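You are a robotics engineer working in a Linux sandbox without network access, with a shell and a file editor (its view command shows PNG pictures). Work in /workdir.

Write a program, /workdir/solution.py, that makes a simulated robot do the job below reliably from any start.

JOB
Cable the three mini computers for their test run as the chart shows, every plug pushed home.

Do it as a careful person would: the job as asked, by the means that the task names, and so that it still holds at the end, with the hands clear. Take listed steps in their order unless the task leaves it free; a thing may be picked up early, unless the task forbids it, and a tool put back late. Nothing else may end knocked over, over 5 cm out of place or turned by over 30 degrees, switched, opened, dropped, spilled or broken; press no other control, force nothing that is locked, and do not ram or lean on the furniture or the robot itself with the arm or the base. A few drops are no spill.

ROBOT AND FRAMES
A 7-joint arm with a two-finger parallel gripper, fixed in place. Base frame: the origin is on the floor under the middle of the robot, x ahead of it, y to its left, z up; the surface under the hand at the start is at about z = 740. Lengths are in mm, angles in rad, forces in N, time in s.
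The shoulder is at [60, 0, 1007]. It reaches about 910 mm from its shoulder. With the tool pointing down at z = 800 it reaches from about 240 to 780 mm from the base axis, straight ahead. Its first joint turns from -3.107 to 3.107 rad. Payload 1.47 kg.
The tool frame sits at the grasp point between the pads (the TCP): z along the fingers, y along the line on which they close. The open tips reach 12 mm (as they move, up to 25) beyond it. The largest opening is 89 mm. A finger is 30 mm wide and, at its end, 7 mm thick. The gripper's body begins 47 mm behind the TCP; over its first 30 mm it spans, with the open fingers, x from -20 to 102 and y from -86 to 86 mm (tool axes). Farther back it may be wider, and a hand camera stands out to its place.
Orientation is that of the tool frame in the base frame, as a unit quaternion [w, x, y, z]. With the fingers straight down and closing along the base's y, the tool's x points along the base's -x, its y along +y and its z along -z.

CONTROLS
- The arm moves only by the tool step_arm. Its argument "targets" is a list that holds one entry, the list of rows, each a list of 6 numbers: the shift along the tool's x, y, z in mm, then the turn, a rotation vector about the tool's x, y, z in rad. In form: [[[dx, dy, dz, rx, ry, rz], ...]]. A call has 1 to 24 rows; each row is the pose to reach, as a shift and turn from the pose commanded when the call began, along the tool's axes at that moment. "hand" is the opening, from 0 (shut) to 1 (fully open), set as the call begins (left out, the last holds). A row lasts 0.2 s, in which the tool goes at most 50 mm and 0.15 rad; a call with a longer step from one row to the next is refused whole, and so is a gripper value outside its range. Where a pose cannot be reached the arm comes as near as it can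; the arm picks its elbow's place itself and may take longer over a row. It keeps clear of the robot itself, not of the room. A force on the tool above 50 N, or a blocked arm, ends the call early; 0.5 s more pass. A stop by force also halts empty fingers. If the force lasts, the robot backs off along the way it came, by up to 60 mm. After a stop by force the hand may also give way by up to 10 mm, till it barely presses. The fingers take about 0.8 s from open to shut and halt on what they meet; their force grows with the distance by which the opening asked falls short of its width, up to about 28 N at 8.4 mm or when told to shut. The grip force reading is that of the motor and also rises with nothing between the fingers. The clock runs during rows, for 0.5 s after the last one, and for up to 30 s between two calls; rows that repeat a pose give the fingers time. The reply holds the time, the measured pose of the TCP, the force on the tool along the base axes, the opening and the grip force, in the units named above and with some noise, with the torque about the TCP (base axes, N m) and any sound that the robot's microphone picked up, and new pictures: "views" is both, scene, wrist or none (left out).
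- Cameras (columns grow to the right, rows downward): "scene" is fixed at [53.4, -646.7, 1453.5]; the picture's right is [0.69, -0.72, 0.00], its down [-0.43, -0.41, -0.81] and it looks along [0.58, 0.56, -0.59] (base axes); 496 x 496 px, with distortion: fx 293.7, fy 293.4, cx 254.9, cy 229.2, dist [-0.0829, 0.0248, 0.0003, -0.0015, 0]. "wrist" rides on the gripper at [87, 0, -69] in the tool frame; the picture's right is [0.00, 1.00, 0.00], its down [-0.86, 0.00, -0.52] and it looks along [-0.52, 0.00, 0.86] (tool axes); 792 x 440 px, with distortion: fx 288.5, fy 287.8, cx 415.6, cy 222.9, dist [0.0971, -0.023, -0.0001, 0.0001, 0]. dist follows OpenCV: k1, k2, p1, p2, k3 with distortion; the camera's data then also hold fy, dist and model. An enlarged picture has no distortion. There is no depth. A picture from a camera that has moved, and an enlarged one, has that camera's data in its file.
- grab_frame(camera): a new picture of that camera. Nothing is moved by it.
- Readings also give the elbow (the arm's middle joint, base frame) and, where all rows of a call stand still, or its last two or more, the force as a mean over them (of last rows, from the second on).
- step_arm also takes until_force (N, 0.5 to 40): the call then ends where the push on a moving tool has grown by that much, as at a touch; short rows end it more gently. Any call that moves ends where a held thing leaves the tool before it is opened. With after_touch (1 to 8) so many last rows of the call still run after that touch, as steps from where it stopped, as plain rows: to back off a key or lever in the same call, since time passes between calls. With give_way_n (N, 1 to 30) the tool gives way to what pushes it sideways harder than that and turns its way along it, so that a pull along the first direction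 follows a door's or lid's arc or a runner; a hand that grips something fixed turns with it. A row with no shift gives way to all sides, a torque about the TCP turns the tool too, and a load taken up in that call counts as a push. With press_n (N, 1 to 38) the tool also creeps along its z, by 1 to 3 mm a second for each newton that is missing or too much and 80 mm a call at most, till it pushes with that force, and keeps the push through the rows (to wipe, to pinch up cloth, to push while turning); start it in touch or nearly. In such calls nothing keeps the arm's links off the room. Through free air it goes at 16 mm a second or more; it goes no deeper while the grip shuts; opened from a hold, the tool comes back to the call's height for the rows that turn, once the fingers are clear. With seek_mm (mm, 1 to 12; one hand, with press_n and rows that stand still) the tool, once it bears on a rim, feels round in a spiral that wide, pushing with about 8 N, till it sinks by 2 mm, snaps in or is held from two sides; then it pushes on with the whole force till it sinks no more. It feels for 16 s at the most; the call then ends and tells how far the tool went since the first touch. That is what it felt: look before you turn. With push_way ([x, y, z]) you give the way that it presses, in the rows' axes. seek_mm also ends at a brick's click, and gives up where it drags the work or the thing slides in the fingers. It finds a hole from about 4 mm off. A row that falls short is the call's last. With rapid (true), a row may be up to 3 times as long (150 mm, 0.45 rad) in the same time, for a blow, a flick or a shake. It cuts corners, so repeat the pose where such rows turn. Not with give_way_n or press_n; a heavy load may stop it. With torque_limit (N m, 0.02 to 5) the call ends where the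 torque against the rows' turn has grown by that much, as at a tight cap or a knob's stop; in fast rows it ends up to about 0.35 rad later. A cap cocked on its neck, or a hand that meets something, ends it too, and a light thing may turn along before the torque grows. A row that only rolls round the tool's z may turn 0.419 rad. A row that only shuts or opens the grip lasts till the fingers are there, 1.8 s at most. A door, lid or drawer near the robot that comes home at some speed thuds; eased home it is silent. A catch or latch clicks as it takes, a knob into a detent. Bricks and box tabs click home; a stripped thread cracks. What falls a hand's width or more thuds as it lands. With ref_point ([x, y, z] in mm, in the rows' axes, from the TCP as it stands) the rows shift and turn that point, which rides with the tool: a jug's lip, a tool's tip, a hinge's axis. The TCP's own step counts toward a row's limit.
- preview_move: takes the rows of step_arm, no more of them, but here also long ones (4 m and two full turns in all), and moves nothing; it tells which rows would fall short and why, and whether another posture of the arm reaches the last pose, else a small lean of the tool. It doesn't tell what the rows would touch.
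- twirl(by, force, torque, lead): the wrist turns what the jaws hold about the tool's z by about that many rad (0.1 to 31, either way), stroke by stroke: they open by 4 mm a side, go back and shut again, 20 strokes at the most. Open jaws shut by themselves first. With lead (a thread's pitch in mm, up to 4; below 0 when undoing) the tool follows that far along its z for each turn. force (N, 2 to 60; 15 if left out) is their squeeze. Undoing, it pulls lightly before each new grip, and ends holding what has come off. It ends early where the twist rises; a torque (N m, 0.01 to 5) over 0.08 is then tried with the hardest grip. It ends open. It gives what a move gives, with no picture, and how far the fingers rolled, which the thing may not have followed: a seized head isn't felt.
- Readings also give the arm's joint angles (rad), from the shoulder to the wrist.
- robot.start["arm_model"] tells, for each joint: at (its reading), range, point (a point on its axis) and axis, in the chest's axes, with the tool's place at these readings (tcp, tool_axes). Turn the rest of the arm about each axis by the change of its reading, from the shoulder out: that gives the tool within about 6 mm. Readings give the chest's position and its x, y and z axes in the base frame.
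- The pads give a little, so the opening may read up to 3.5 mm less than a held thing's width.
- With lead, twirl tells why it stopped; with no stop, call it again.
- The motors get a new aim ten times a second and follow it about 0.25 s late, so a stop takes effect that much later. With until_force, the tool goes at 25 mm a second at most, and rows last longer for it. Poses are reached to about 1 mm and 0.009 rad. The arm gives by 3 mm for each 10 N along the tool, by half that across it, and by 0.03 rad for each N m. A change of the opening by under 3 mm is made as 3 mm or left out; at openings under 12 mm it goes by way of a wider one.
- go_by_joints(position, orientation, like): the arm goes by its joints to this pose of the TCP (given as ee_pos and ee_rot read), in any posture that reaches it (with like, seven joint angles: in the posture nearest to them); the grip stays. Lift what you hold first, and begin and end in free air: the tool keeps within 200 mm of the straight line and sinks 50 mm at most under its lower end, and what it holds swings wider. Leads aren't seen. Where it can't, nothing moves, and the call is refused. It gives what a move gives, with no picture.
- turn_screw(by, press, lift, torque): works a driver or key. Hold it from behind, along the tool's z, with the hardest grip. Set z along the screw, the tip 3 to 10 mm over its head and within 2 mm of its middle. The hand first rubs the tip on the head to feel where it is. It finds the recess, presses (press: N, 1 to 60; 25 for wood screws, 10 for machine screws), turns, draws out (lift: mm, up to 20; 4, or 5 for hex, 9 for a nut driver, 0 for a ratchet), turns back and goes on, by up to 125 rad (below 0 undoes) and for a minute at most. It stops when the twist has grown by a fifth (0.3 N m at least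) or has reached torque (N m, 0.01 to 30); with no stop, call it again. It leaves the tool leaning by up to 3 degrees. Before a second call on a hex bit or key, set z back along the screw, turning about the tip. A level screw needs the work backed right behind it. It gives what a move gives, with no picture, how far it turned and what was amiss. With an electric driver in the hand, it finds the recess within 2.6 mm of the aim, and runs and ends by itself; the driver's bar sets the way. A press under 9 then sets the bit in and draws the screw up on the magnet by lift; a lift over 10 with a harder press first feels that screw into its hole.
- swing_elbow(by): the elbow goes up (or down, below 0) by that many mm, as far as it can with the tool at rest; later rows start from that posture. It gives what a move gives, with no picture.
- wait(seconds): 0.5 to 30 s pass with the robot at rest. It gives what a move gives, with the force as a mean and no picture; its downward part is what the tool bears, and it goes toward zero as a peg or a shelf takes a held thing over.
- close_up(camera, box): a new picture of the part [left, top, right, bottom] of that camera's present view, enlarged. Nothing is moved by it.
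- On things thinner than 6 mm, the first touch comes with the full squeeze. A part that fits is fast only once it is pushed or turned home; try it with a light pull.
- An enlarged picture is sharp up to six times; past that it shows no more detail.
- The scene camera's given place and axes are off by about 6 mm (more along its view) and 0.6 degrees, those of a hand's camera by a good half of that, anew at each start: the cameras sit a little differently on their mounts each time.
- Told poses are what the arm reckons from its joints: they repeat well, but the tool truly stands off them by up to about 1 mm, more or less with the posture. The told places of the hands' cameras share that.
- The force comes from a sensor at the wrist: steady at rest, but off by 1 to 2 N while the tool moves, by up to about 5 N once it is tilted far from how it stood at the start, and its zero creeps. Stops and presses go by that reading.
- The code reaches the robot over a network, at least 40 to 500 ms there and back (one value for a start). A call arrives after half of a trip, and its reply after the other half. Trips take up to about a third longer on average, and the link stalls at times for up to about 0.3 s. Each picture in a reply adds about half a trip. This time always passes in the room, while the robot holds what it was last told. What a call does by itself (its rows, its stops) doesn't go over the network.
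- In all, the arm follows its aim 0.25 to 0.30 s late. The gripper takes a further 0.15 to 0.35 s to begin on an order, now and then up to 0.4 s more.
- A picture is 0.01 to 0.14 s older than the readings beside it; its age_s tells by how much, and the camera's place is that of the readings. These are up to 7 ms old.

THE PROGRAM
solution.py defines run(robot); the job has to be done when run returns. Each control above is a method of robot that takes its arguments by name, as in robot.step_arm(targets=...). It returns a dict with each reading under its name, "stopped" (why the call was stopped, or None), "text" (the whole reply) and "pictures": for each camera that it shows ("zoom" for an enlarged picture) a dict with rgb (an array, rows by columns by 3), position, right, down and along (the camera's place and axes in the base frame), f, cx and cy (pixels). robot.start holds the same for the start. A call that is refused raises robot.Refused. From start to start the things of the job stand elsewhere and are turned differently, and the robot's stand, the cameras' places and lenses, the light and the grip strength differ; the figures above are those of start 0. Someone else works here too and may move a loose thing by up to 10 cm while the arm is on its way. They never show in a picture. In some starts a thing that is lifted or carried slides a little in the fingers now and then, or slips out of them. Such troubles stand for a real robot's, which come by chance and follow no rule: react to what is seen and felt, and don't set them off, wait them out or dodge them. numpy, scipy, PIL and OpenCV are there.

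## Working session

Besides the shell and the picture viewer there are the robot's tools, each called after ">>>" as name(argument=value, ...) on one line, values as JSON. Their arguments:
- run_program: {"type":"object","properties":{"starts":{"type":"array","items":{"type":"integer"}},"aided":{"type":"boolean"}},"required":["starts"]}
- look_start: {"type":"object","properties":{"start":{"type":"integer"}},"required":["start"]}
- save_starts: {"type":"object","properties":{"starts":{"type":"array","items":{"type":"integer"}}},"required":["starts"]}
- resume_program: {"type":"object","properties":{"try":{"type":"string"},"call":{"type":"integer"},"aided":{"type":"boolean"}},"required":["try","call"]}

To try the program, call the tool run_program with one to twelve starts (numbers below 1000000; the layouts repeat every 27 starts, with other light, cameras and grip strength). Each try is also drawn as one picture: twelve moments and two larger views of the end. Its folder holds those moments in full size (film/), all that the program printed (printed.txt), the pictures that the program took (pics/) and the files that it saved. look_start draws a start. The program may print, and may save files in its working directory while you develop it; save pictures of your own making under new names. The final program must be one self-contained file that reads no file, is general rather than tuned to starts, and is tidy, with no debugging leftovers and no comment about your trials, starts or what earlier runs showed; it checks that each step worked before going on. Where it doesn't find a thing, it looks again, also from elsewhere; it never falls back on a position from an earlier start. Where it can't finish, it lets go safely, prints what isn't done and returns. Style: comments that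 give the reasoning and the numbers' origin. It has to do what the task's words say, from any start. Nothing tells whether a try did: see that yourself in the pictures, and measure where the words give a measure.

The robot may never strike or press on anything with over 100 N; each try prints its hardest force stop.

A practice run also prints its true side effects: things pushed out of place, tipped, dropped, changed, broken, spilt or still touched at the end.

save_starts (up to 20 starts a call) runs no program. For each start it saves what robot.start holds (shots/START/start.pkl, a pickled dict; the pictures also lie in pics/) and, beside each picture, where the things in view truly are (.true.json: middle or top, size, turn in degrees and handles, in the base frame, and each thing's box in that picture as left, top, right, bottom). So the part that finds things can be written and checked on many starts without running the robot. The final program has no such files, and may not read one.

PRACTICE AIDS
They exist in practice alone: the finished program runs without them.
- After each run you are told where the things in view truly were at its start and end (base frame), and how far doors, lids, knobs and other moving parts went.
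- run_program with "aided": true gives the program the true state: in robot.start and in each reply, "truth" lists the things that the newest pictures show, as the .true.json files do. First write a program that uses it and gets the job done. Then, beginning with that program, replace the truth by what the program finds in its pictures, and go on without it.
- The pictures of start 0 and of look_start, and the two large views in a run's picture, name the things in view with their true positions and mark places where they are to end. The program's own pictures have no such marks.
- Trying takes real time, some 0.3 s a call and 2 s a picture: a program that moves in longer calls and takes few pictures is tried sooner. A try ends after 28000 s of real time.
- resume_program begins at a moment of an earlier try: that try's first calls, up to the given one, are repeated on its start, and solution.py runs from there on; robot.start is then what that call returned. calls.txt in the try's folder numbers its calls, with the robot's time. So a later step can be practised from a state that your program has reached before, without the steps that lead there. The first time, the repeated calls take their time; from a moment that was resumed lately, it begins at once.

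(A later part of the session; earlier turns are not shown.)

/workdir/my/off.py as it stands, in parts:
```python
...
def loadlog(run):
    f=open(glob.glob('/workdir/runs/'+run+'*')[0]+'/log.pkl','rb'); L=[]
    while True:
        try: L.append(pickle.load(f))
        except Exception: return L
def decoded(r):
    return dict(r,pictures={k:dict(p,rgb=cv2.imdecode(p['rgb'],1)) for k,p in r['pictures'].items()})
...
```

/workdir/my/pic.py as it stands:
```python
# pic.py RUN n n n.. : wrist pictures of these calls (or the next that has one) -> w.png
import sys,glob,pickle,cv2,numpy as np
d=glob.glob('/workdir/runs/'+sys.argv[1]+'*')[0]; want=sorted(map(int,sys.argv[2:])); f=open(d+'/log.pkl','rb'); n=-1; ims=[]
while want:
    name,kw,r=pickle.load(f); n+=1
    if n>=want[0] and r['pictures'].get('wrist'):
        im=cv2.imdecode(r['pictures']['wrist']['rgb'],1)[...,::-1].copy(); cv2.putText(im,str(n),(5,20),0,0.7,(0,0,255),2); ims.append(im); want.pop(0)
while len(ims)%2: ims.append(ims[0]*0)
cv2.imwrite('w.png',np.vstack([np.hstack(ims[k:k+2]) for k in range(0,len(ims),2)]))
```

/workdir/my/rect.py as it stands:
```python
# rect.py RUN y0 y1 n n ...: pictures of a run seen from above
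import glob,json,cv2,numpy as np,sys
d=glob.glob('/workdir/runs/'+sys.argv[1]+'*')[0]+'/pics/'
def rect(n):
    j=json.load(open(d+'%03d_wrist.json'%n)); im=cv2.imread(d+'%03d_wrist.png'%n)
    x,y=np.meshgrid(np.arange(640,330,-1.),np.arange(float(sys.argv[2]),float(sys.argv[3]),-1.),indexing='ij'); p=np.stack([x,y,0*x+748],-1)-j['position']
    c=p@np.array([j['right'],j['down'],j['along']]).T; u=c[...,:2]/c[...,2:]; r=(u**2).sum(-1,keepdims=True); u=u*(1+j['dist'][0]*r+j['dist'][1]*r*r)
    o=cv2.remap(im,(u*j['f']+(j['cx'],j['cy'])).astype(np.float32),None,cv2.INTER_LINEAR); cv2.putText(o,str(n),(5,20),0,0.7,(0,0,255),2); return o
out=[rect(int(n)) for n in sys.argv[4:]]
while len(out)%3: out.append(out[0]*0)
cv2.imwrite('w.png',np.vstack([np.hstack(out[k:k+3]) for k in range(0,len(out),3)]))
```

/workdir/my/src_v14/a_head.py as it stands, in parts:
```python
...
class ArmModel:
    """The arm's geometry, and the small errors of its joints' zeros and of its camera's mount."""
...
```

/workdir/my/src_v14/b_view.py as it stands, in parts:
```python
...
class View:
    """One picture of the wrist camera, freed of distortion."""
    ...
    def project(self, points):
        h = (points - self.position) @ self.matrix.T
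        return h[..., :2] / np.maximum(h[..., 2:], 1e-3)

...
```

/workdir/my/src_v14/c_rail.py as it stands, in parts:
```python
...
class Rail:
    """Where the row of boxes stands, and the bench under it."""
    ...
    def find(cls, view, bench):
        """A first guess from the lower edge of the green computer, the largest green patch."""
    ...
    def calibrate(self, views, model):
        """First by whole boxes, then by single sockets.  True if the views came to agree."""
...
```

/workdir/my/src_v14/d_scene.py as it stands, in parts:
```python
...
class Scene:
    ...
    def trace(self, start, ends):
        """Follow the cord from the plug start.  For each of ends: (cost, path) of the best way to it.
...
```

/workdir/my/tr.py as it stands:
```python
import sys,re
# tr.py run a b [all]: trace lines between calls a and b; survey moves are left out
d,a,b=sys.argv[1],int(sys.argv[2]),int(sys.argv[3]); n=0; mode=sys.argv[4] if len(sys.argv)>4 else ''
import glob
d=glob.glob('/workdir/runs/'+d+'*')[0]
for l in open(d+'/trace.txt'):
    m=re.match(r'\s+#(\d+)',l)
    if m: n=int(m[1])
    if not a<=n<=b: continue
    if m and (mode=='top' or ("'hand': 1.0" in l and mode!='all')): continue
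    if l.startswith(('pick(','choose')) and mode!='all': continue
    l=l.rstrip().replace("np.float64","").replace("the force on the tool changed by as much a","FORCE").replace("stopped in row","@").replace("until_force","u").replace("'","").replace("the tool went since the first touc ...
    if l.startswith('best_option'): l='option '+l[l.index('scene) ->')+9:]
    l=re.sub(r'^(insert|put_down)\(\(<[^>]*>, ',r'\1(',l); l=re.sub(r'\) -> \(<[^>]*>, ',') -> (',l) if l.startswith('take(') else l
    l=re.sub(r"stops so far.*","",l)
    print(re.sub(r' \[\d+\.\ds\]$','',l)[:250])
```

```bash
cd /workdir/my; cp final_v13.py ../solution.py; for r in 220 247 274; do echo == $r; ls /workdir/runs/036_start$r/top_* | sed 's/.*top_//; s/.png//' | tr '\n' ' '; echo; python3 st.py 036_start$r 0 260 | cut -c1-160; done
```

```text
== 220
027 035 061 076 109 115 140 194 200 208 214 238 244 268 274 288 296 320 326 350 356 370 378 400 406 430 436 442 456 464 488 
27 ALL 7 leads
27 == NETWORK 1-RED NET
35 near <red [416 163 746] y25 s0> <red [434 126 746] y26 s0> n78
35   opt  (1.26, <red [416 163 746] y25 s0>, NETWORK 1, -1, <grasp c0 b6 (5, 5) t0 e[0 0]>)
40   take <red [416 163 746] y26 s0>, <grasp c0 b6 (5, 5) t0 e[0 0]> 
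51   insert  True
53 == NETWORK 1-RED NET
61 near <NETWORK 1> <red [514 107 746] y-56 s0> n78
61   opt  (4.68, <red [514 107 746] y-56 s0>, RED NET, -1, <grasp c4 b21 (5, 5) t0 e[0 12]>)
66   take <red [480 152 742] y-51 s0>, <grasp c-0 b0 (10, 10) t0 e[0 0]> 
70   pull_out  True
70 == NETWORK 1-RED NET
76 near <NETWORK 1> <red [419 125 746] y-90 s0> n78
76   opt  (1.56, <red [419 125 746] y-90 s0>, RED NET, -1, <grasp c0 b6 (5, 5) t0 e[0 0]>)
81   take <red [419 125 746] y-90 s0>, <grasp c0 b6 (5, 5) t0 e[0 0]> 
93   insert  True
109 ALL 6 leads
109 == NETWORK 3-BLUE NET
115 near <blue [523 -26 746] y-5 s0> <blue [518 -55 746] y3 s0> n79
115   opt  (1.14, <blue [518 -55 746] y3 s0>, BLUE NET, 1, <grasp c0 b6 (5, 5) t0 e[0 0]>)
120   take <blue [518 -55 746] y3 s0>, <grasp c0 b6 (5, 5) t0 e[0 0]> 
132   insert  True
134 == NETWORK 3-BLUE NET
140 near <blue [576 -18 746] y20 s0> <BLUE NET> n78
140   opt  (1.49, <blue [576 -18 746] y20 s0>, NETWORK 3, 1, <grasp c0 b6 (5, 5) t0 e[0 0]>)
145   take <blue [576 -18 746] y19 s0>, <grasp c0 b6 (5, 5) t0 e[0 0]> 
161   insert  True
180   press_again  None
194 ALL 4 leads
194 == NETWORK 2-GREEN NET
200 near <green [605 198 751] y42 p-6 r11 s0> <green [624 165 746] y70 s0> n79
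208 near
214 near <green [605 196 750] y40 s0> <green [619 166 752] y70 s0> n79
214   opt  (24.84, <green [605 196 750] y40 s0>, NETWORK 2, 0, <grasp c23 b6 (6, 2) t0 FLIP e[-50 0]>)
214   buried
224   take <green [534 17 753] y45 s0>, <grasp c0 b0 (10, 10) t0 e[17 -17]> FAIL
224   pull_out  True
238 ALL 5 leads
238 == NETWORK 2-GREEN NET
244 near <green [596 203 748] y47 s0> <green [610 182 746] y57 s0> n2
244   opt  (29.53, <green [596 203 748] y47 s0>, NETWORK 2, 0, <grasp c27 b6 (6, 2) t0 shallowFLIP e[-50 0]>)
244   buried
254   take <green [530 111 749] y68 s0>, <grasp c0 b0 (10, 10) t0 e[-36 0]> FAIL
254   pull_out  True
== 247
027 035 061 097 103 132 189 195 201 215 221 227 253 259 265 313 319 325 364 372 393 420 426 434 468 474 480 486 543 549 555 569 577 583 589 603 619 625 631 645 659 665 671 677 691 699 705 711 725 741 747 753 767 
27 ALL 7 leads
27 == NETWORK 1-RED NET
35 near <red [417 164 746] y25 s0> <red [435 127 746] y25 s0> n78
35   opt  (1.26, <red [417 164 746] y25 s0>, NETWORK 1, -1, <grasp c0 b6 (5, 5) t0 e[0 0]>)
40   take <red [417 164 746] y25 s0>, <grasp c0 b6 (5, 5) t0 e[0 0]> 
51   insert  True
53 == NETWORK 1-RED NET
61 near <NETWORK 1> <red [510 109 746] y-57 s0> n79
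61   opt  (4.27, <red [510 109 746] y-57 s0>, RED NET, -1, <grasp c3 b14 (5, 5) t0 e[24 0]>)
69   take <red [511 109 746] y-57 s0>, <grasp c3 b14 (5, 5) t0 e[24 0]> 
81   insert  True
97 ALL 6 leads
97 == NETWORK 3-BLUE NET
103 near <blue [525 -25 746] y-4 s0> <blue [519 -54 746] y3 s0> n79
103   opt  (1.26, <blue [519 -54 746] y3 s0>, BLUE NET, 1, <grasp c0 b6 (2, 6) t0 e[0 0]>)
108   take <blue [519 -54 746] y3 s0>, <grasp c0 b6 (2, 6) t0 e[0 0]> 
124   insert  True
126 == NETWORK 3-BLUE NET
132 near <blue [577 -16 746] y21 s0> <BLUE NET> n78
132   opt  (2.24, <blue [577 -16 746] y21 s0>, NETWORK 3, 1, <grasp c1 b6 (5, 5) t0 e[0 0]>)
137   take <blue [577 -16 746] y20 s0>, <grasp c1 b6 (5, 5) t0 e[0 0]> 
152   insert  True
175   press_again  None
189 ALL 4 leads
189 == RED 12V-HUB A
195 near <black [562 -216 746] y23 s0> <black [578 -254 746] y24 s0> n78 <black [565 -326 746] y16 s0> <black [576 -366 746] y16 s0> n2
201 near <black [562 -216 746] y23 s0> <black [579 -254 746] y23 s0> n78 <black [565 -326 746] y17 s0> <black [576 -366 746] y16 s0> n2 <black [612 -76 746] y-7
201   opt  (4.89, <black [560 -143 748] y-74 p-10 r1 s0>, HUB A, 0, <grasp c2 b10 (2, 6) t0 FLIP e[-24 0]>)
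201   buried
201   buried
209   take <black [494 68 743] y37 s0>, <grasp c0 b0 (10, 10) t0 e[-17 17]> FAIL
209   pull_out  True
209 == RED 12V-HUB A
215 near <black [562 -216 746] y24 s0> <black [578 -254 746] y23 s0> n78 <black [565 -326 746] y17 s0> <black [576 -366 746] y17 s0> n2
221 near <black [565 -326 746] y16 s0> <black [576 -366 746] y17 s0> n2 <black [562 -216 746] y23 s0> <black [579 -254 746] y23 s0> n78 <black [619 -77 746] y93
227 near <black [562 -216 746] y23 s0> <black [579 -254 746] y23 s0> n78 <black [623 -93 746] y-67 s0> <black [558 -153 748] y-78 p-12 r2 s0> n79 <black [565 -3
227   opt  (4.14, <black [558 -153 748] y-78 p-12 r2 s0>, HUB A, 0, <grasp c2 b6 (2, 6) t0 FLIP e[-8 -8]>)
227   buried
227   buried
234   take <black [570 9 742] y-49 s0>, <grasp c-0 b0 (10, 10) t0 e[0 0]> 
239   pull_out  True
253 ALL 5 leads
253 == RED 12V-HUB A
259 near <black [565 -326 746] y16 s0> <black [576 -366 746] y16 s0> n2 <black [562 -216 746] y24 s0> <black [578 -254 746] y24 s0> n78
== 274
027 035 082 120 126 132 138 152 160 166 172 196 202 226 232 246 254 282 288 312 318 342 350 356 362 376 402 408 434 440 469 477 506 514 539 545 570 
27 ALL 7 leads
27 == NETWORK 3-BLUE NET
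35 near <blue [525 -25 746] y-4 s0> <blue [519 -54 746] y3 s0> n78
35   opt  (1.19, <blue [519 -54 746] y3 s0>, BLUE NET, 1, <grasp c0 b6 (5, 5) t0 e[0 0]>)
40   take <blue [519 -54 746] y3 s0>, <grasp c0 b6 (5, 5) t0 e[0 0]> 
59   insert  True
76   press_again  None
76 == NETWORK 3-BLUE NET
82 near <blue [577 -16 746] y21 s0> <BLUE NET> n79
82   opt  (1.48, <blue [577 -16 746] y21 s0>, NETWORK 3, 1, <grasp c0 b6 (5, 5) t0 e[0 0]>)
87   take <blue [577 -16 746] y21 s0>, <grasp c0 b6 (5, 5) t0 e[0 0]> 
104   insert  True
120 ALL 5 leads
120 == NETWORK 2-GREEN NET
126 near
132 near
138 near
152 ALL 5 leads
152 == NETWORK 2-GREEN NET
160 near
166 near
172 near <green [608 202 752] y50 p-2 r12 s0> <green [620 166 753] y73 s0> n78
172   opt  (24.44, <green [608 202 752] y50 p-2 r12 s0>, NETWORK 2, 0, <grasp c22 b6 (5, 5) t0 FLIP e[-35 35]>)
172   buried
182   take <green [540 19 750] y45 s0>, <grasp c0 b0 (10, 10) t0 e[17 -17]> FAIL
182   pull_out  True
196 ALL 5 leads
196 == NETWORK 2-GREEN NET
202 near <green [600 207 748] y52 s0> <green [611 183 746] y51 s0> n2
202   opt  (28.76, <green [600 207 748] y52 s0>, NETWORK 2, 0, <grasp c27 b6 (6, 2) t0 shallowFLIP e[-25 25]>)
202   buried
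212   take <green [545 123 742] y60 s0>, <grasp c1 b0 (10, 10) t0 e[-25 25]> FAIL
212   pull_out  True
226 ALL 6 leads
226 == NETWORK 2-GREEN NET
232 near <green [602 205 746] y62 s0> <green [614 182 746] y55 s0> n2
232   opt  (30.36, <green [602 205 746] y62 s0>, NETWORK 2, 0, <grasp c28 b6 (6, 2) t0 shallowFLIP e[-35 35]>)
246 ALL 6 leads
246 == NETWORK 2-GREEN NET
254 near <green [602 204 746] y61 s0> <green [614 182 746] y55 s0> n2
254   opt  (29.63, <green [602 204 746] y61 s0>, NETWORK 2, 0, <grasp c27 b6 (6, 2) t0 shallowFLIP e[-35 35]>)
254   buried
```

```bash
cd /workdir/my; python3 - <<'E'
import cv2,numpy as np
d='/workdir/runs/036_start220/'
a=[cv2.imread(d+'top_%03d.png'%n) for n in (115,140,214)]
cv2.imwrite('w1.png',np.hstack([cv2.resize(i,None,fx=0.85,fy=0.85,interpolation=cv2.INTER_AREA) for i in a]))
E
python3 pic.py 036_start220 135 137 138 196 197 198
```

```text
(no output)
```

View /workdir/my/w.png

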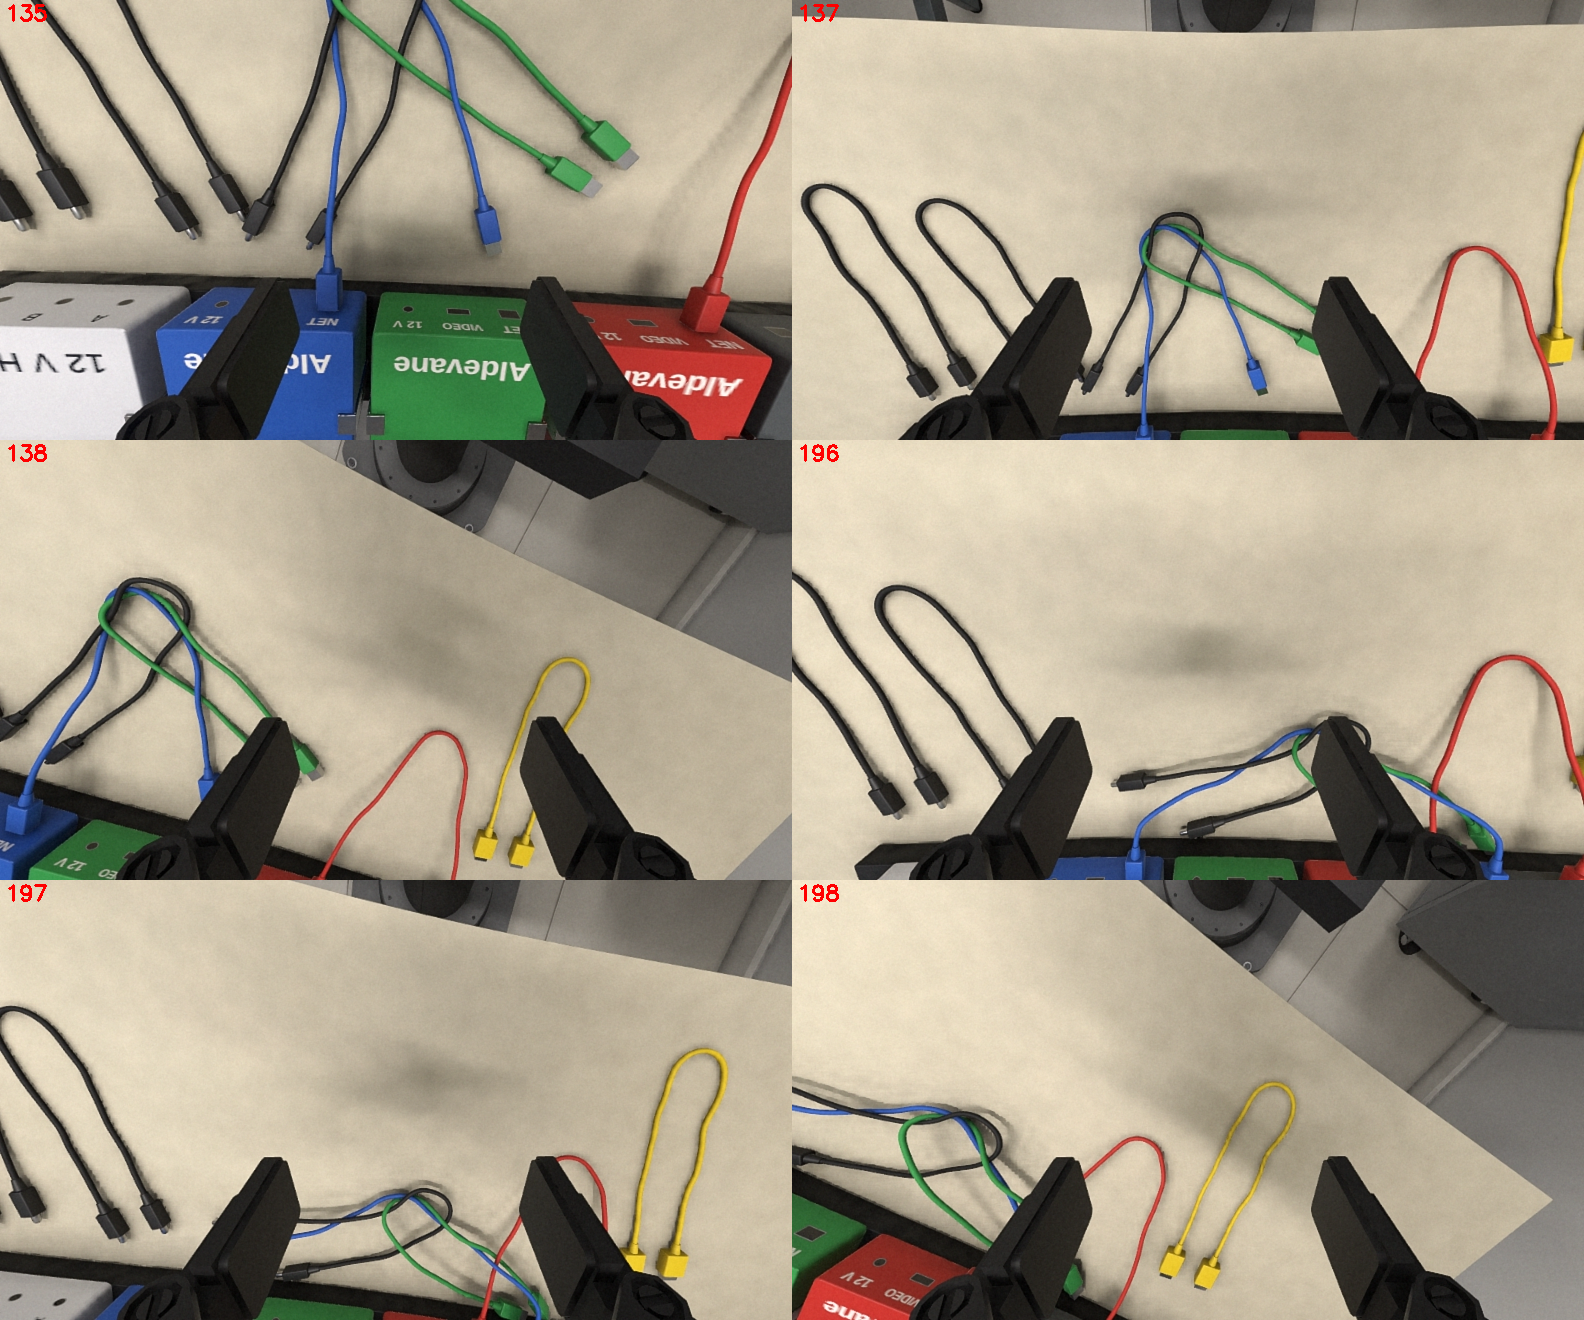

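```bash
cd /workdir/my; python3 st.py 036_start247 253 660 | sed -E 's/<black \[5[67][0-9] -(21|25|32|36)[0-9] 746\] y[0-9]+ s0>//g' | cut -c1-150; python3 tr.py 036_start220 215 224 all | cut -c1-200;  python3 tr.py 036_start220 245 254 all | cut -c1-200
```

```text
253 ALL 5 leads
253 == RED 12V-HUB A
259 near   n2   n78
265 near <black [579 -94 746] y-64 s0> <black [545 -114 746] y-66 s0> n80   n78
265   opt  (3.79, <black [579 -94 746] y-64 s0>, RED 12V, -1, <grasp c1 b6 (6, 2) t0 e[0 0]>)
265   buried
272   take <black [579 -94 746] y-63 s0>, <grasp c1 b6 (6, 2) t0 e[0 0]> 
289   insert  True
305   press_again  None
305 == RED 12V-HUB A
313 near <RED 12V> <black [547 -119 746] y-69 s0> n2   n2   n78
319 near <RED 12V> <black [547 -119 746] y-69 s0> n2   n2   n78
325 near <RED 12V> <black [547 -119 746] y-68 s0> n2   n78   n2
325   opt  (4.17, <black [547 -119 746] y-68 s0>, HUB A, 0, <grasp c1 b6 (5, 5) t0 FLIP e[-24 0]>)
335   take <black [547 -119 746] y-68 s0>, <grasp c1 b6 (5, 5) t0 FLIP e[-24 0]> 
346   insert  True
364 ALL 4 leads
364 == NETWORK 2-GREEN NET
372 near <green [494 113 746] y98 s0> <green [562 103 749] y67 p-10 r-7 s0> n79
372   opt  (3.15, <green [494 113 746] y98 s0>, NETWORK 2, 0, <grasp c0 b6 (5, 5) t0 FLIP e[0 0]>)
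372   buried
372   buried
382   take <green [491 -51 742] y78 s0>, <grasp c0 b0 (10, 10) t0 e[-12 0]> 
387   pull_out  True
387 == NETWORK 2-GREEN NET
393 near <green [504 67 746] y98 s0> <green [548 42 750] y54 p-16 r-3 s0> n79
393   opt  (4.58, <green [504 67 746] y98 s0>, NETWORK 2, 0, <grasp c2 b6 (5, 5) t0 FLIP e[-25 -25]>)
393   buried
393   buried
400   take <green [476 -119 742] y26 s0>, <grasp c-0 b0 (10, 10) t0 e[0 0]> 
405   pull_out  True
405 == NETWORK 2-GREEN NET
420 near
426 near <green [498 6 756] y106 s0> <green [550 14 752] y1 p-10 r11 s0> n2
434 near <green [500 6 750] y105 p-6 r-21 s0> <green [551 14 751] y1 p-13 r8 s0> n2
434   opt  (3.82, <green [551 14 751] y1 p-13 r8 s0>, GREEN NET, 1, <grasp c1 b6 (5, 5) t0 e[17 -17]>)
434   buried
444   take <green [551 14 751] y0 p-15 r6 s0>, <grasp c1 b6 (5, 5) t0 e[17 -17]> 
445   insert  False
452   put_down  None
468 ALL 4 leads
468 == NETWORK 2-GREEN NET
474 near <green [468 69 753] y57 p19 r5 s0> <green [493 -21 751] y161 s0> n80
480 near <green [468 69 753] y56 p18 r6 s0> <green [492 -21 756] y158 s0> n80
486 near <green [468 70 753] y57 p18 r4 s0> <green [492 -21 755] y154 p-17 r5 s0> n79
486   opt  (4.12, <green [468 70 753] y57 p18 r4 s0>, NETWORK 2, 0, <grasp c1 b6 (5, 5) t0 FLIP e[0 12]>)
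496   take <green [468 69 753] y57 p18 r5 s0>, <grasp c1 b6 (5, 5) t0 FLIP e[0 12]> 
512   insert  True
537   unplug  None
537   press_again  None
537 == NETWORK 2-GREEN NET
543 near
549 near
555 near
569 ALL 3 leads
569 == NETWORK 2-GREEN NET
577 near
583 near
589 near
603 ALL 3 leads
613   inspect  None
613 == NETWORK 2-GREEN NET
619 near
625 near
631 near
645 ALL 3 leads
645   recover  None
659 ALL 3 leads
659 == NETWORK 2-GREEN NET
#215 635s {hand: 1.0} [380.9, 149.1, 1000.4] F [0.3, 0.0, 0.0] op 88.4 j 0.162 -2.822
#216 642s go_b {} [380.1, -80.0, 999.6] F [0.4, 0.0, -0.1] op 88.4 j -0.173 2.927
#217 646s {hand: 1.0} [546.7, -4.1, 854.2] F [0.1, 0.3, 0.0] op 88.4 j -0.002 2.267
#218 648s {hand: (0.28)} [546.7, -4.1, 854.4] F [0.1, 0.3, 0.1] op 24.5 j -0.002 2.267
#219 651s {u: 5.0} [550.1, -0.9, 787.1] F [0.3, 0.2, 0.2] op 24.5 j 0.002 2.244
#220 653s {u: 5.0} [533.3, 15.9, 787.0] F [0.5, -0.1, 0.5] op 24.5 j 0.031 2.281
#221 655s {u: 4} [534.3, 17.1, 773.0] F [0.3, 0.0, 2.1] op 24.5 j 0.033 2.276
#222 657s {hand: 0.0} [534.3, 17.0, 772.6] F [0.3, 0.2, 0.5] op 0.0 j 0.035 2.278
#223 658s {hand: (0.28)} [534.4, 16.9, 773.1] F [0.5, -0.4, 0.8] op 24.0 j 0.033 2.276
#224 662s {u: 5.0} [528.1, 17.2, 859.9] F [0.1, 0.0, -0.1] op 24.0 j 0.049 2.314
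take(<green [534.7  17.5 753.9] y45 p0 r0 s0.00 >, <grasp c0.2 b0 (10, 10) t0.08  e[ 17. -17.]>) -> None
pull_out(Lead(<green [605.7 196.9 750.8] y40 p-9 r-4 s0.75 > <green [619.1 166.3 752.8] y70 p-2 r0 s0.73 > n79), <green [605.7 196.9 750.8] y40 p-9 r-4 s0.75 >, scene) -> True
#245 739s {hand: 1.0} [380.1, 149.4, 999.6] F [0.4, -0.4, -0.5] op 88.7 j 0.105 -2.836
#246 747s go_b {} [380.2, -80.2, 1000.1] F [0.3, 0.0, 0.3] op 88.7 j -0.171 2.929
#247 751s {hand: 1.0} [491.3, 104.7, 848.5] F [0.4, 0.3, 0.1] op 88.7 j 0.159 2.096
#248 753s {hand: (0.28)} [491.3, 104.7, 848.7] F [0.4, 0.4, 0.0] op 24.5 j 0.159 2.096
#249 756s {u: 5.0} [494.0, 109.8, 782.4] F [0.1, 0.0, -0.1] op 24.5 j 0.169 2.091
#250 758s {u: 5.0} [531.0, 108.7, 783.9] F [-0.5, 0.2, 0.3] op 24.5 j 0.164 2.091
#251 761s {u: 4} [531.1, 111.2, 768.8] F [-0.3, 0.5, 0.2] op 24.5 j 0.162 2.075
#252 762s {hand: 0.0} [531.2, 111.0, 768.8] F [0.2, 0.4, 0.0] op 0.0 j 0.162 2.075
#253 764s {hand: (0.28)} [531.0, 111.1, 768.8] F [-0.3, 0.8, 0.1] op 24.0 j 0.162 2.075
#254 768s {u: 5.0} [525.1, 110.6, 860.1] F [-0.1, 0.5, 0.0] op 24.0 j 0.169 2.098
take(<green [530.8 111.6 749.7] y68 p0 r0 s0.00 >, <grasp c0.6 b0 (10, 10) t0.08  e[-36.   0.]>) -> None
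pull_out(Lead(<green [596.7 203.2 748.8] y47 p-9 r-2 s0.85 > <green [610.9 182.4 746.8] y57 p-0 r-0 s0.63 > n2), <green [596.7 203.2 748.8] y47 p-9 r-2 s0.85 >, scene) -> True
```

```bash
cd /workdir/my; python3 rect.py 036_start247 330 -290 366 368 422 470 472 540
```

```text
Traceback (most recent call last):
  File "/workdir/my/rect.py", line 9, in <module>
    out=[rect(int(n)) for n in sys.argv[4:]]
         ~~~~^^^^^^^^
  File "/workdir/my/rect.py", line 5, in rect
    j=json.load(open(d+'%03d_wrist.json'%n)); im=cv2.imread(d+'%03d_wrist.png'%n)
                ~~~~^^^^^^^^^^^^^^^^^^^^^^^
FileNotFoundError: [Errno 2] No such file or directory: '/workdir/runs/036_start247/pics/472_wrist.json'
```

View /workdir/my/w.png

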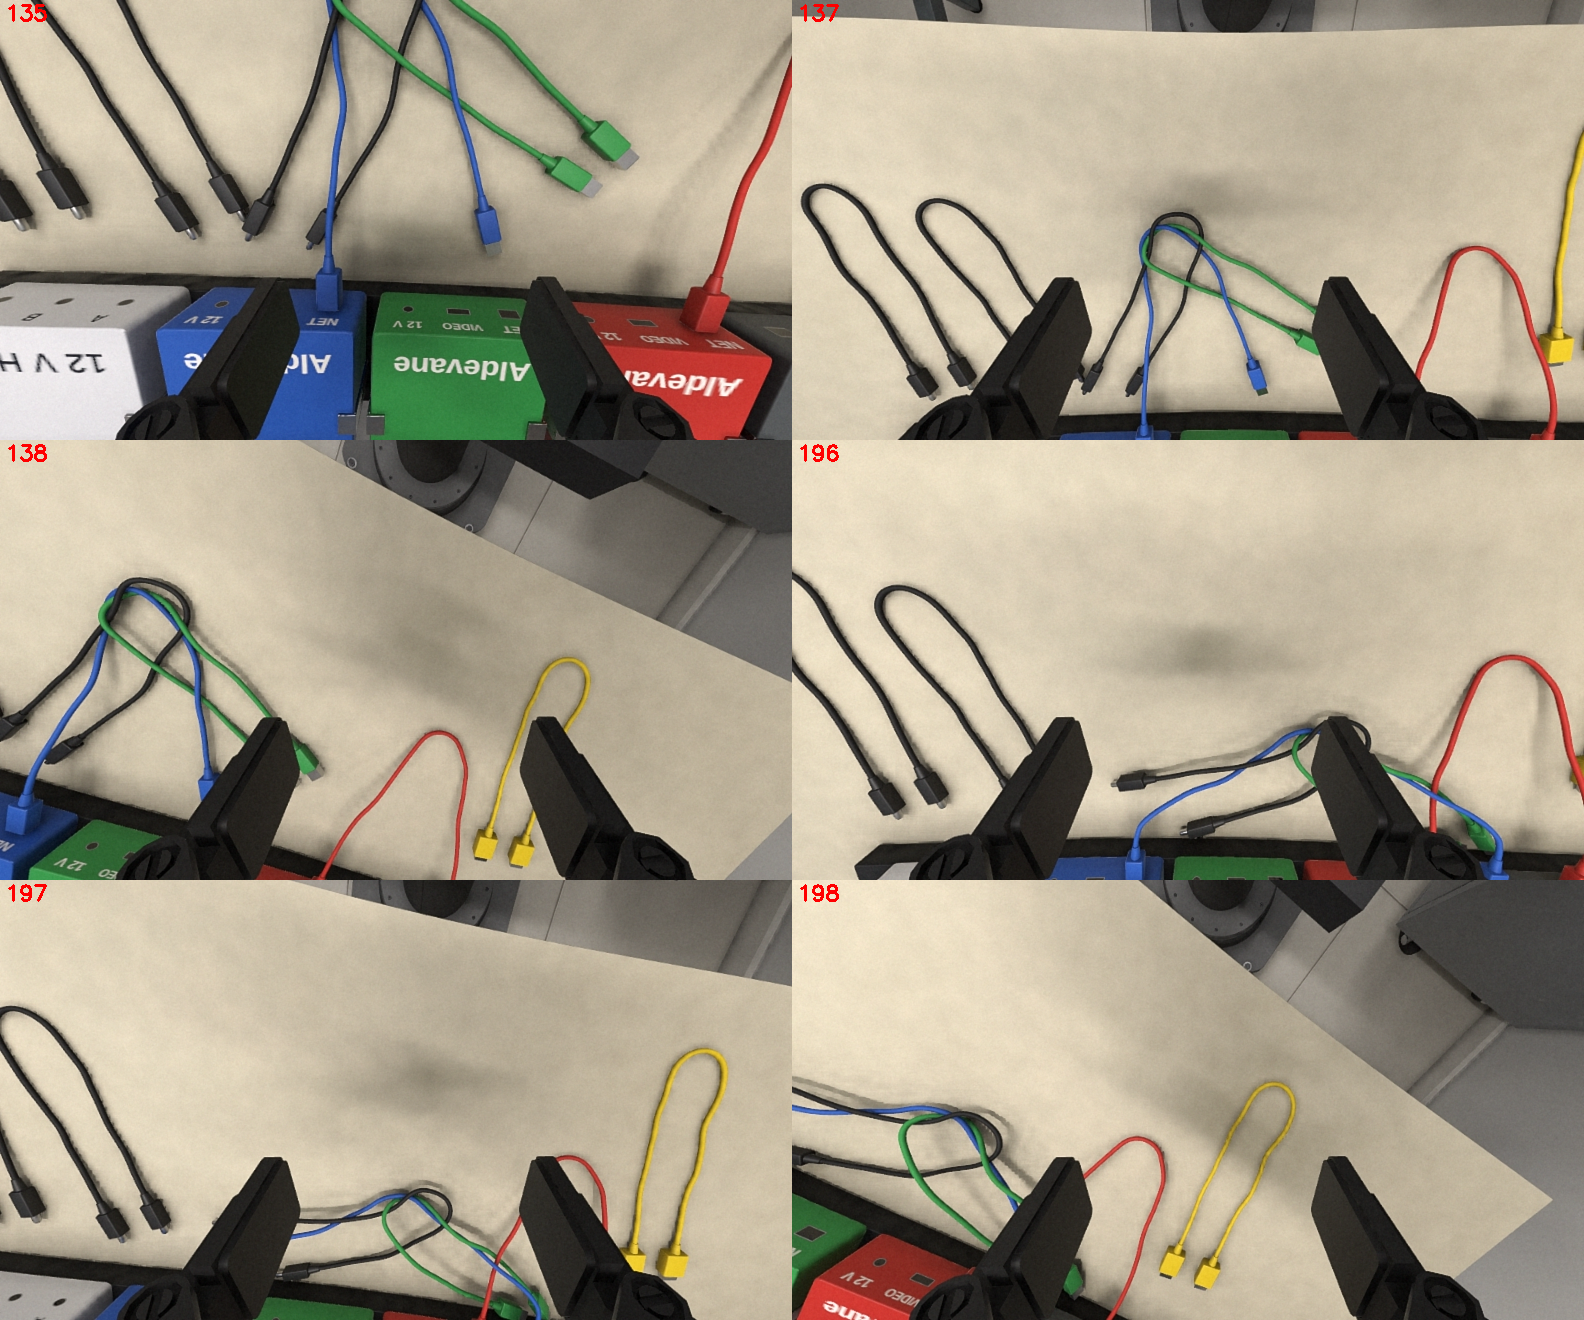

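```bash
cd /workdir/my; cat off.py | head -40; python3 pic.py 036_start247 367 369 422 424 482 540
```

```text
# offline harness: execute the src files into one namespace
import glob,pickle,os,sys,time
_src=''.join(open(f).read() for f in sorted(glob.glob('/workdir/my/src/*.py')))
exec(compile(_src,'src','exec'))
np.set_printoptions(suppress=True,precision=2,linewidth=200)
S7=(10,18,23,12,3,20,25,4,22,8,13,24)
PAL=np.array([(90,90,90),(235,235,235),(0,200,230),(40,40,220),(40,170,40),(220,90,30),(0,0,0)],np.uint8)
def load7(st):
    s,log=pickle.load(open(f'/workdir/runs/007_start{st}/log.pkl','rb'))
    mount=ArmModel(s); V=[View(r,mount) for t,r in log if t in('over','cal')]
    rail=Rail.find(V[0],740.); g=rail.state[:2].copy(); ok=rail.calibrate(V,mount); assert ok
    views=[View(r,mount).label(rail) for t,r in log if t=='survey']
    T=[]
    for t,r in log:
        for q in r['truth']:
            if 'plug' in q['name'] and not any(np.linalg.norm(np.array(q['centre'])-o['centre'])<5 for o in T): T.append(q)
    return rail,mount,views,T,g
def topview(sc,k=2):
    c=sc.cells; occ=c>BENCH; top=c.shape[2]-1-occ[...,::-1].argmax(-1)
    lab=np.where(occ.any(-1),np.take_along_axis(c,top[...,None],-1)[...,0],np.where(sc.well_seen,1,0))
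    im=PAL[lab].astype(float); h=np.where(occ.any(-1),top,0)[...,None]/30.
    im=(im*(1-h)+h*np.array([255,0,255])).astype(np.uint8)
    im=cv2.resize(im[::-1,::-1],None,fx=k,fy=k,interpolation=cv2.INTER_NEAREST)
    def px(p):
        p=np.asarray(p,float); i=(p[...,:2]-sc.origin[:2])/sc.CELL[:2]
        return np.stack([(c.shape[1]-0.5-i[...,1])*k,(c.shape[0]-0.5-i[...,0])*k],-1).round().astype(np.int32)
    return im,px
def drawplug(im,px,p,col=(255,0,255),txt=None):
    h=p.half; c=np.array([(1,1),(1,-1),(-1,-1),(-1,1)])*h[:2]@p.axes[:,:2].T+p.centre
    cv2.polylines(im,[px(c)],True,col,1); cv2.line(im,tuple(map(int,px(p.centre))),tuple(map(int,px(p.centre+24*p.axes[:,0]))),col,1)
    cv2.putText(im,txt or '%.2f'%p.score,tuple(map(int,px(p.centre+32*p.axes[:,0])+[-12,0])),0,0.4,col,1)
def truthplug(q):
    col={'yel':YELLOW,'red':RED,'gre':GREEN,'blu':BLUE,'bla':BLACK}[q['name'][:3]]
    a=np.radians(q['yaw']+90); c=np.array(q['centre'])+heading(a)*(12-KIND[col].nose)/2
    return col,c,a
def crop(v,p,half=45,k=3):
    u=v.project(p.centre if hasattr(p,'centre') else np.array(p,float)); M=np.array([[k,0,k*(half-u[0])],[0,k,k*(half-u[1])]],float); n=2*half*k
    a=cv2.warpAffine(v.rgb[...,::-1],M,(n,n),flags=cv2.INTER_NEAREST); b=cv2.warpAffine(PAL[v.labels],M,(n,n),flags=cv2.INTER_NEAREST)
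    if hasattr(p,'centre'):
        for q in v.project(p.outline(v.position)[0])@M[:,:2].T+M[:,2]:
```

View /workdir/my/w.png

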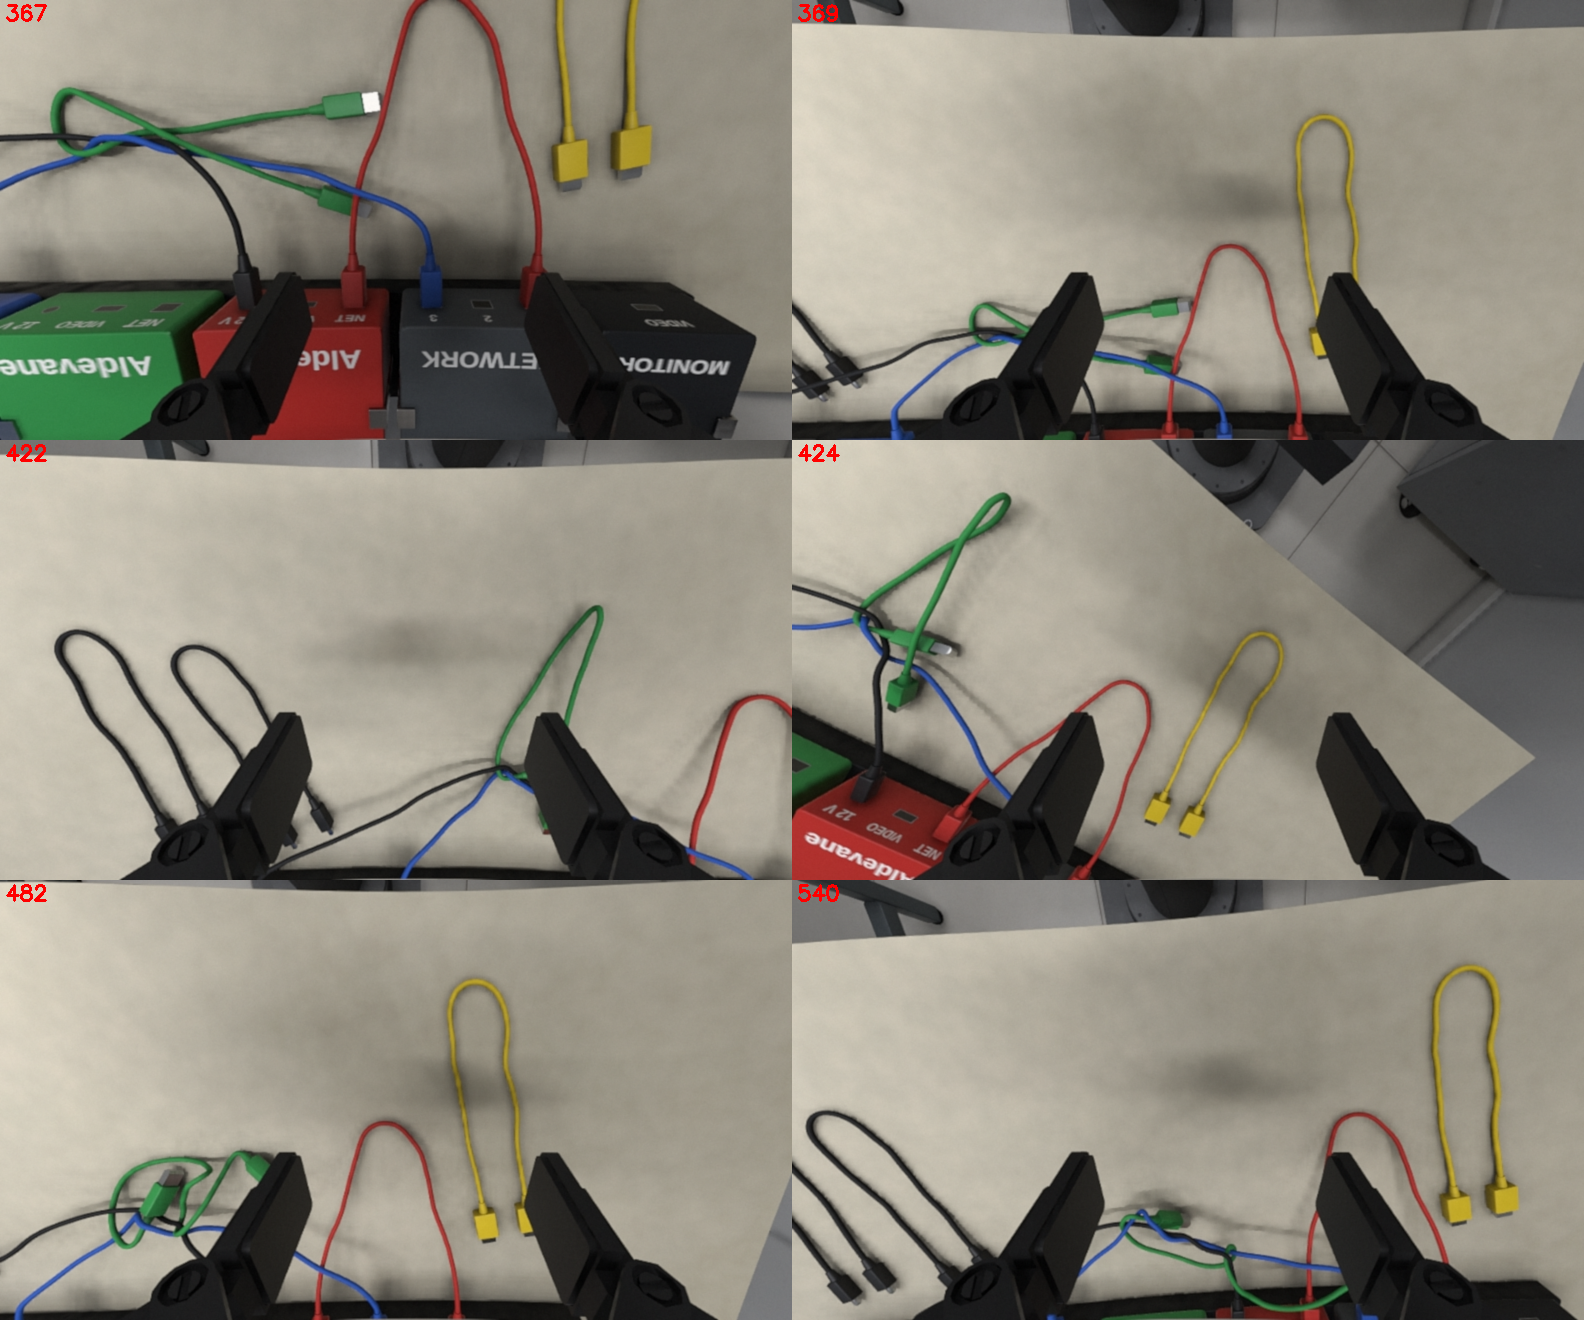

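```bash
cd /workdir/my; sed -n 40,80p off.py; cat > t19.py <<'E'
from off import *
L=loadlog('036_start220'); model=ArmModel(L[0][2]); V=[]
for n,kw,r in L[1:]:
    if 'wrist' in r.get('pictures',{}): V.append(View(decoded(r),model))
    if len(V)==23: break
rail=Rail.find(V[0],740.); rail.calibrate(V[1:],model)
rows=[]
for ns,p in (((209,210,213,214,217),(534.7,17.5)),((239,240,243,244,247),(530.8,111.6))):
    t=[]
    for n in ns:
        v=View(decoded(L[n][2]),model); im=v.rgb[...,::-1].copy(); k=3; u=v.project(np.r_[p,755]); h=60
        M=np.array([[k,0,k*(h-u[0])],[0,k,k*(h-u[1])]],float); a=cv2.warpAffine(im,M,(2*h*k,2*h*k),flags=cv2.INTER_CUBIC)
        for z,c in ((742,(0,0,255)),(755,(0,255,255)),(768,(255,0,255))):
            q=v.project(np.r_[p,z])@M[:,:2].T+M[:,2]; cv2.circle(a,tuple(map(int,q)),3,c,-1)
        t.append(a)
    rows.append(np.hstack(t))
cv2.imwrite('w.png',np.vstack(rows))
E
python3 t19.py
```

```text
        for q in v.project(p.outline(v.position)[0])@M[:,:2].T+M[:,2]:
            for im in(a,b): cv2.circle(im,tuple(map(int,q.round())),1,(255,0,255),-1)
    return np.vstack([a,b])
def nearviews(views,c,n=6):
    c=np.array(c,float)
    return sorted((v for v in views if v.sample(v.labels,c[None,None],0)),key=lambda v:np.linalg.norm(v.position-c))[:n]
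def loadlog(run):
    f=open(glob.glob('/workdir/runs/'+run+'*')[0]+'/log.pkl','rb'); L=[]
    while True:
        try: L.append(pickle.load(f))
        except Exception: return L
def decoded(r):
    return dict(r,pictures={k:dict(p,rgb=cv2.imdecode(p['rgb'],1)) for k,p in r['pictures'].items()})
def short(r):
    return '; '.join(l for l in r['text'].splitlines() if not l.startswith(('chest','joints allow','clock','opening','finger_force')))
def recal(run):
    L=loadlog(run); model=ArmModel(L[0][2]); V=[]
    for n,kw,r in L[1:]:
        if 'wrist' in r.get('pictures',{}): V.append(View(decoded(r),model))
        if len(V)==23: break
    rail=Rail.find(V[0],740.); V=V[1:]
    rail.calibrate(V,model)
    return L,model,rail
def takes(run):
    """(call number of the hover picture, colour, centre, yaw, pitch, roll, score) for each take"""
    import re
    out=[]; n=hover=0
    for l in open(glob.glob('/workdir/runs/'+run+'*')[0]+'/trace.txt'):
        m=re.match(r'\s+#(\d+)',l)
        if m: n=int(m[1])
        m=re.match(r'take\(<(\w+) \[ *([-\d.]+) +([-\d.]+) +([-\d.]+) *\] y(\S+) p(\S+) r(\S+) s(\S+) >',l)
        if m and float(m[8])>0: out.append((n,'? bench yellow red green blue black'.split().index(m[1]),np.array(m.groups()[1:4],float),*np.radians(np.array(m.groups()[4:7],float)),float(m[8])))
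    return out
def lastviews(L,model,rail,n,k=7):
    idx=[i for i in range(n,0,-1) if 'wrist' in L[i][2].get('pictures',{}) and L[i][2].get('opening',99)>80][:k]
    return [View(decoded(L[i][2]),model).label(rail) for i in idx]
```

View /workdir/my/w.png

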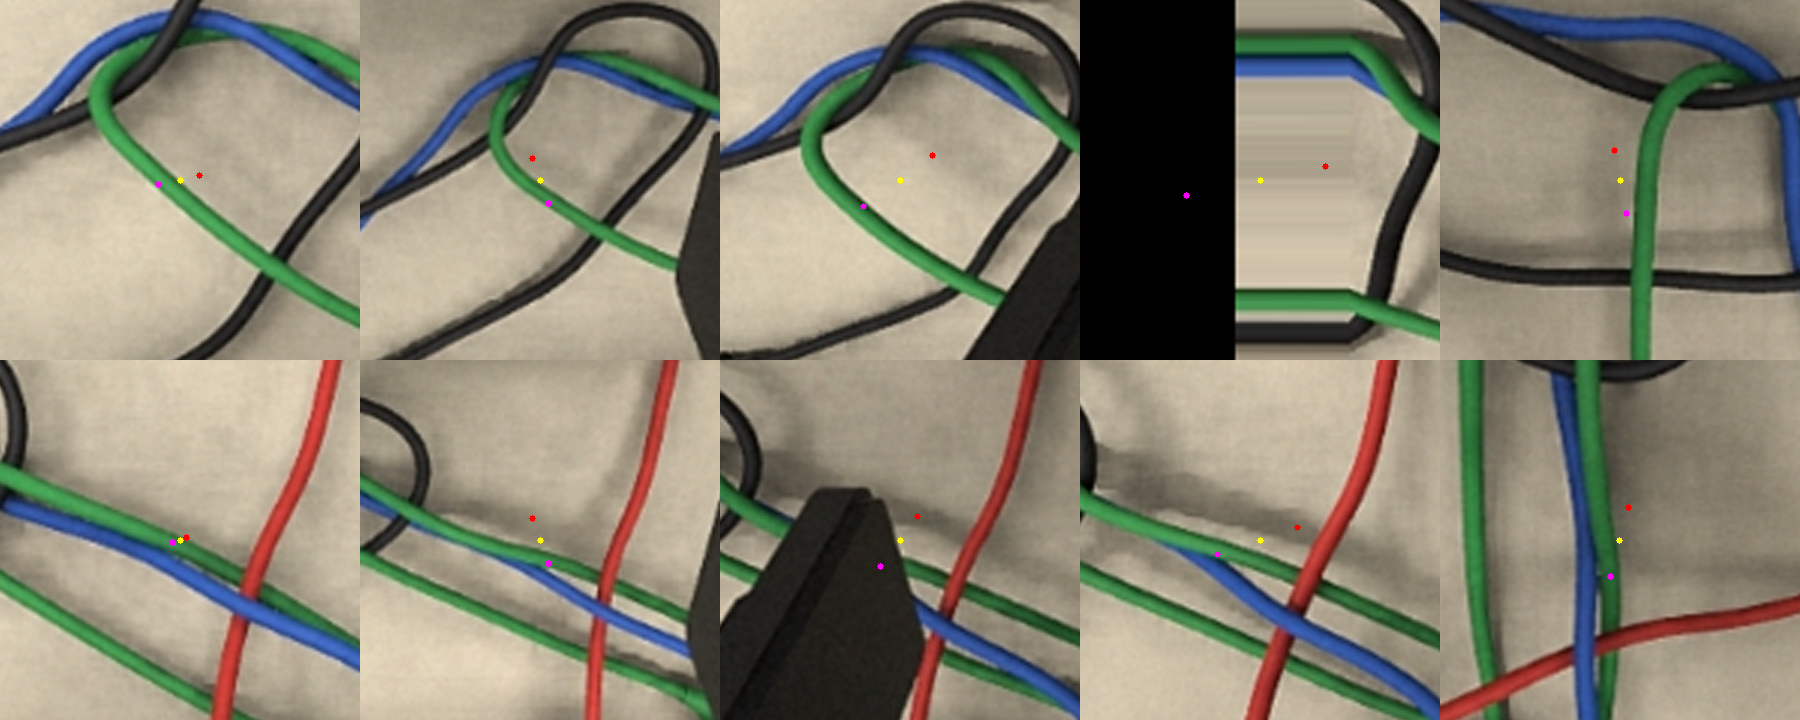

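```bash
cd /workdir/my; python3 - <<'E'
import glob,re,collections
C=collections.Counter()
for d in sorted(glob.glob('/workdir/runs/0[23]*_start*')):
    if d.split('/')[-1][:3]<'027': continue
    try: f=open(d+'/trace.txt')
    except: continue
    for l in f:
        m=re.match(r'take\(<(\w+) \[ *([-\d.]+) +([-\d.]+) +([-\d.]+) *\] y(\S+) p(\S+) r(\S+) s0.00 >, <grasp (.*?) e\[(.*?)\]>\) -> (\w+)',l)
        if m:
            e=any(abs(float(v))>0 for v in m[9].split()); C[('raised' if float(m[4])>744 else 'low','entry' if e else 'straight','shallow' if 'shallow' in m[8] else '', 'FAIL' if m[10]=='None' else 'ok')]+=1
for k in sorted(C): print(k,C[k])
E
python3 t18.py 2>&1 | tail -20
```

```text
('low', 'entry', '', 'FAIL') 28
('low', 'straight', '', 'FAIL') 5
('raised', 'entry', '', 'FAIL') 36
('raised', 'entry', 'shallow', 'FAIL') 3
 6 start87: A: -B44? -B53? | B: +A25? +A33?
 8 start89: y: +r47 -r56 | r: +y26 -y35
 9 start90: r: +g35 -g56 | g: +r6 -r21
10 start91: r: +g26 +g36 -g46 +g57 | g: -r17 -r28 -r47 +r54
11 start146: B: -C53? -C59? | C: +B30? +B36?
12 start93: g: +b67 +b77 | b: -g40 -g51
13 start94: r: -g66 | g: +r41
14 start95: b: +A33 +A58? | A: -b1? -b18 | B: -C35? | C: +B65?
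15 start123: r: +g9 +b60 +b72 +g75 | g: -r39 -r53 | b: -r27 -r41
17 start71: B: -C34? -C52? | C: +B19? +B31?
18 start72: r: +g63 +g70 | g: -r30 -r37
19 start127: y: -r41 | r: +y20 -g49 +g58 | g: -r28 +r39
21 start156: y: -r15 -r27 -r68 +r78 | r: -y12 +y25 +y46 +y59 | g: -b27 +b37 -b44 +b56 | b: -g19 +g30 -g44 +g50
22 start76: r: -g55 +g73 | g: -r18 +r45 | B: -C44? | C: +B5?
23 start77: y: -r46 +r54 | r: -y22 +y30
24 start78: r: -g72 | g: +r30
25 start79: r: -g30 -g38 +g48 -g62 | g: +r1 +r21 +r55 -r64 | A: -B2? -B7? -B69? | B: +A27? +A32? +A46?
 4 start193: g: +A27 -b33 +A38 +A44 +A53 -b61 | b: +g14 -A27 +g34 +A36 +A50? +A64 | A: -b13 -g21 +b28 -g31 -b41 -g45 -g50 -b52?
21 start129: y: -r14 -r26 -r67 +r77 | r: -y12 +y24 +y45 +y58 | g: -b26 +b36 -b45 +b56 | b: -g19 +g30 -g44 +g51
[0, 1, 2, 3, 4, 5, 6, 7, 8, 9, 10, 11, 12, 13, 14, 15, 16, 17, 18, 19, 20, 21, 22, 23, 24, 25, 26]
```

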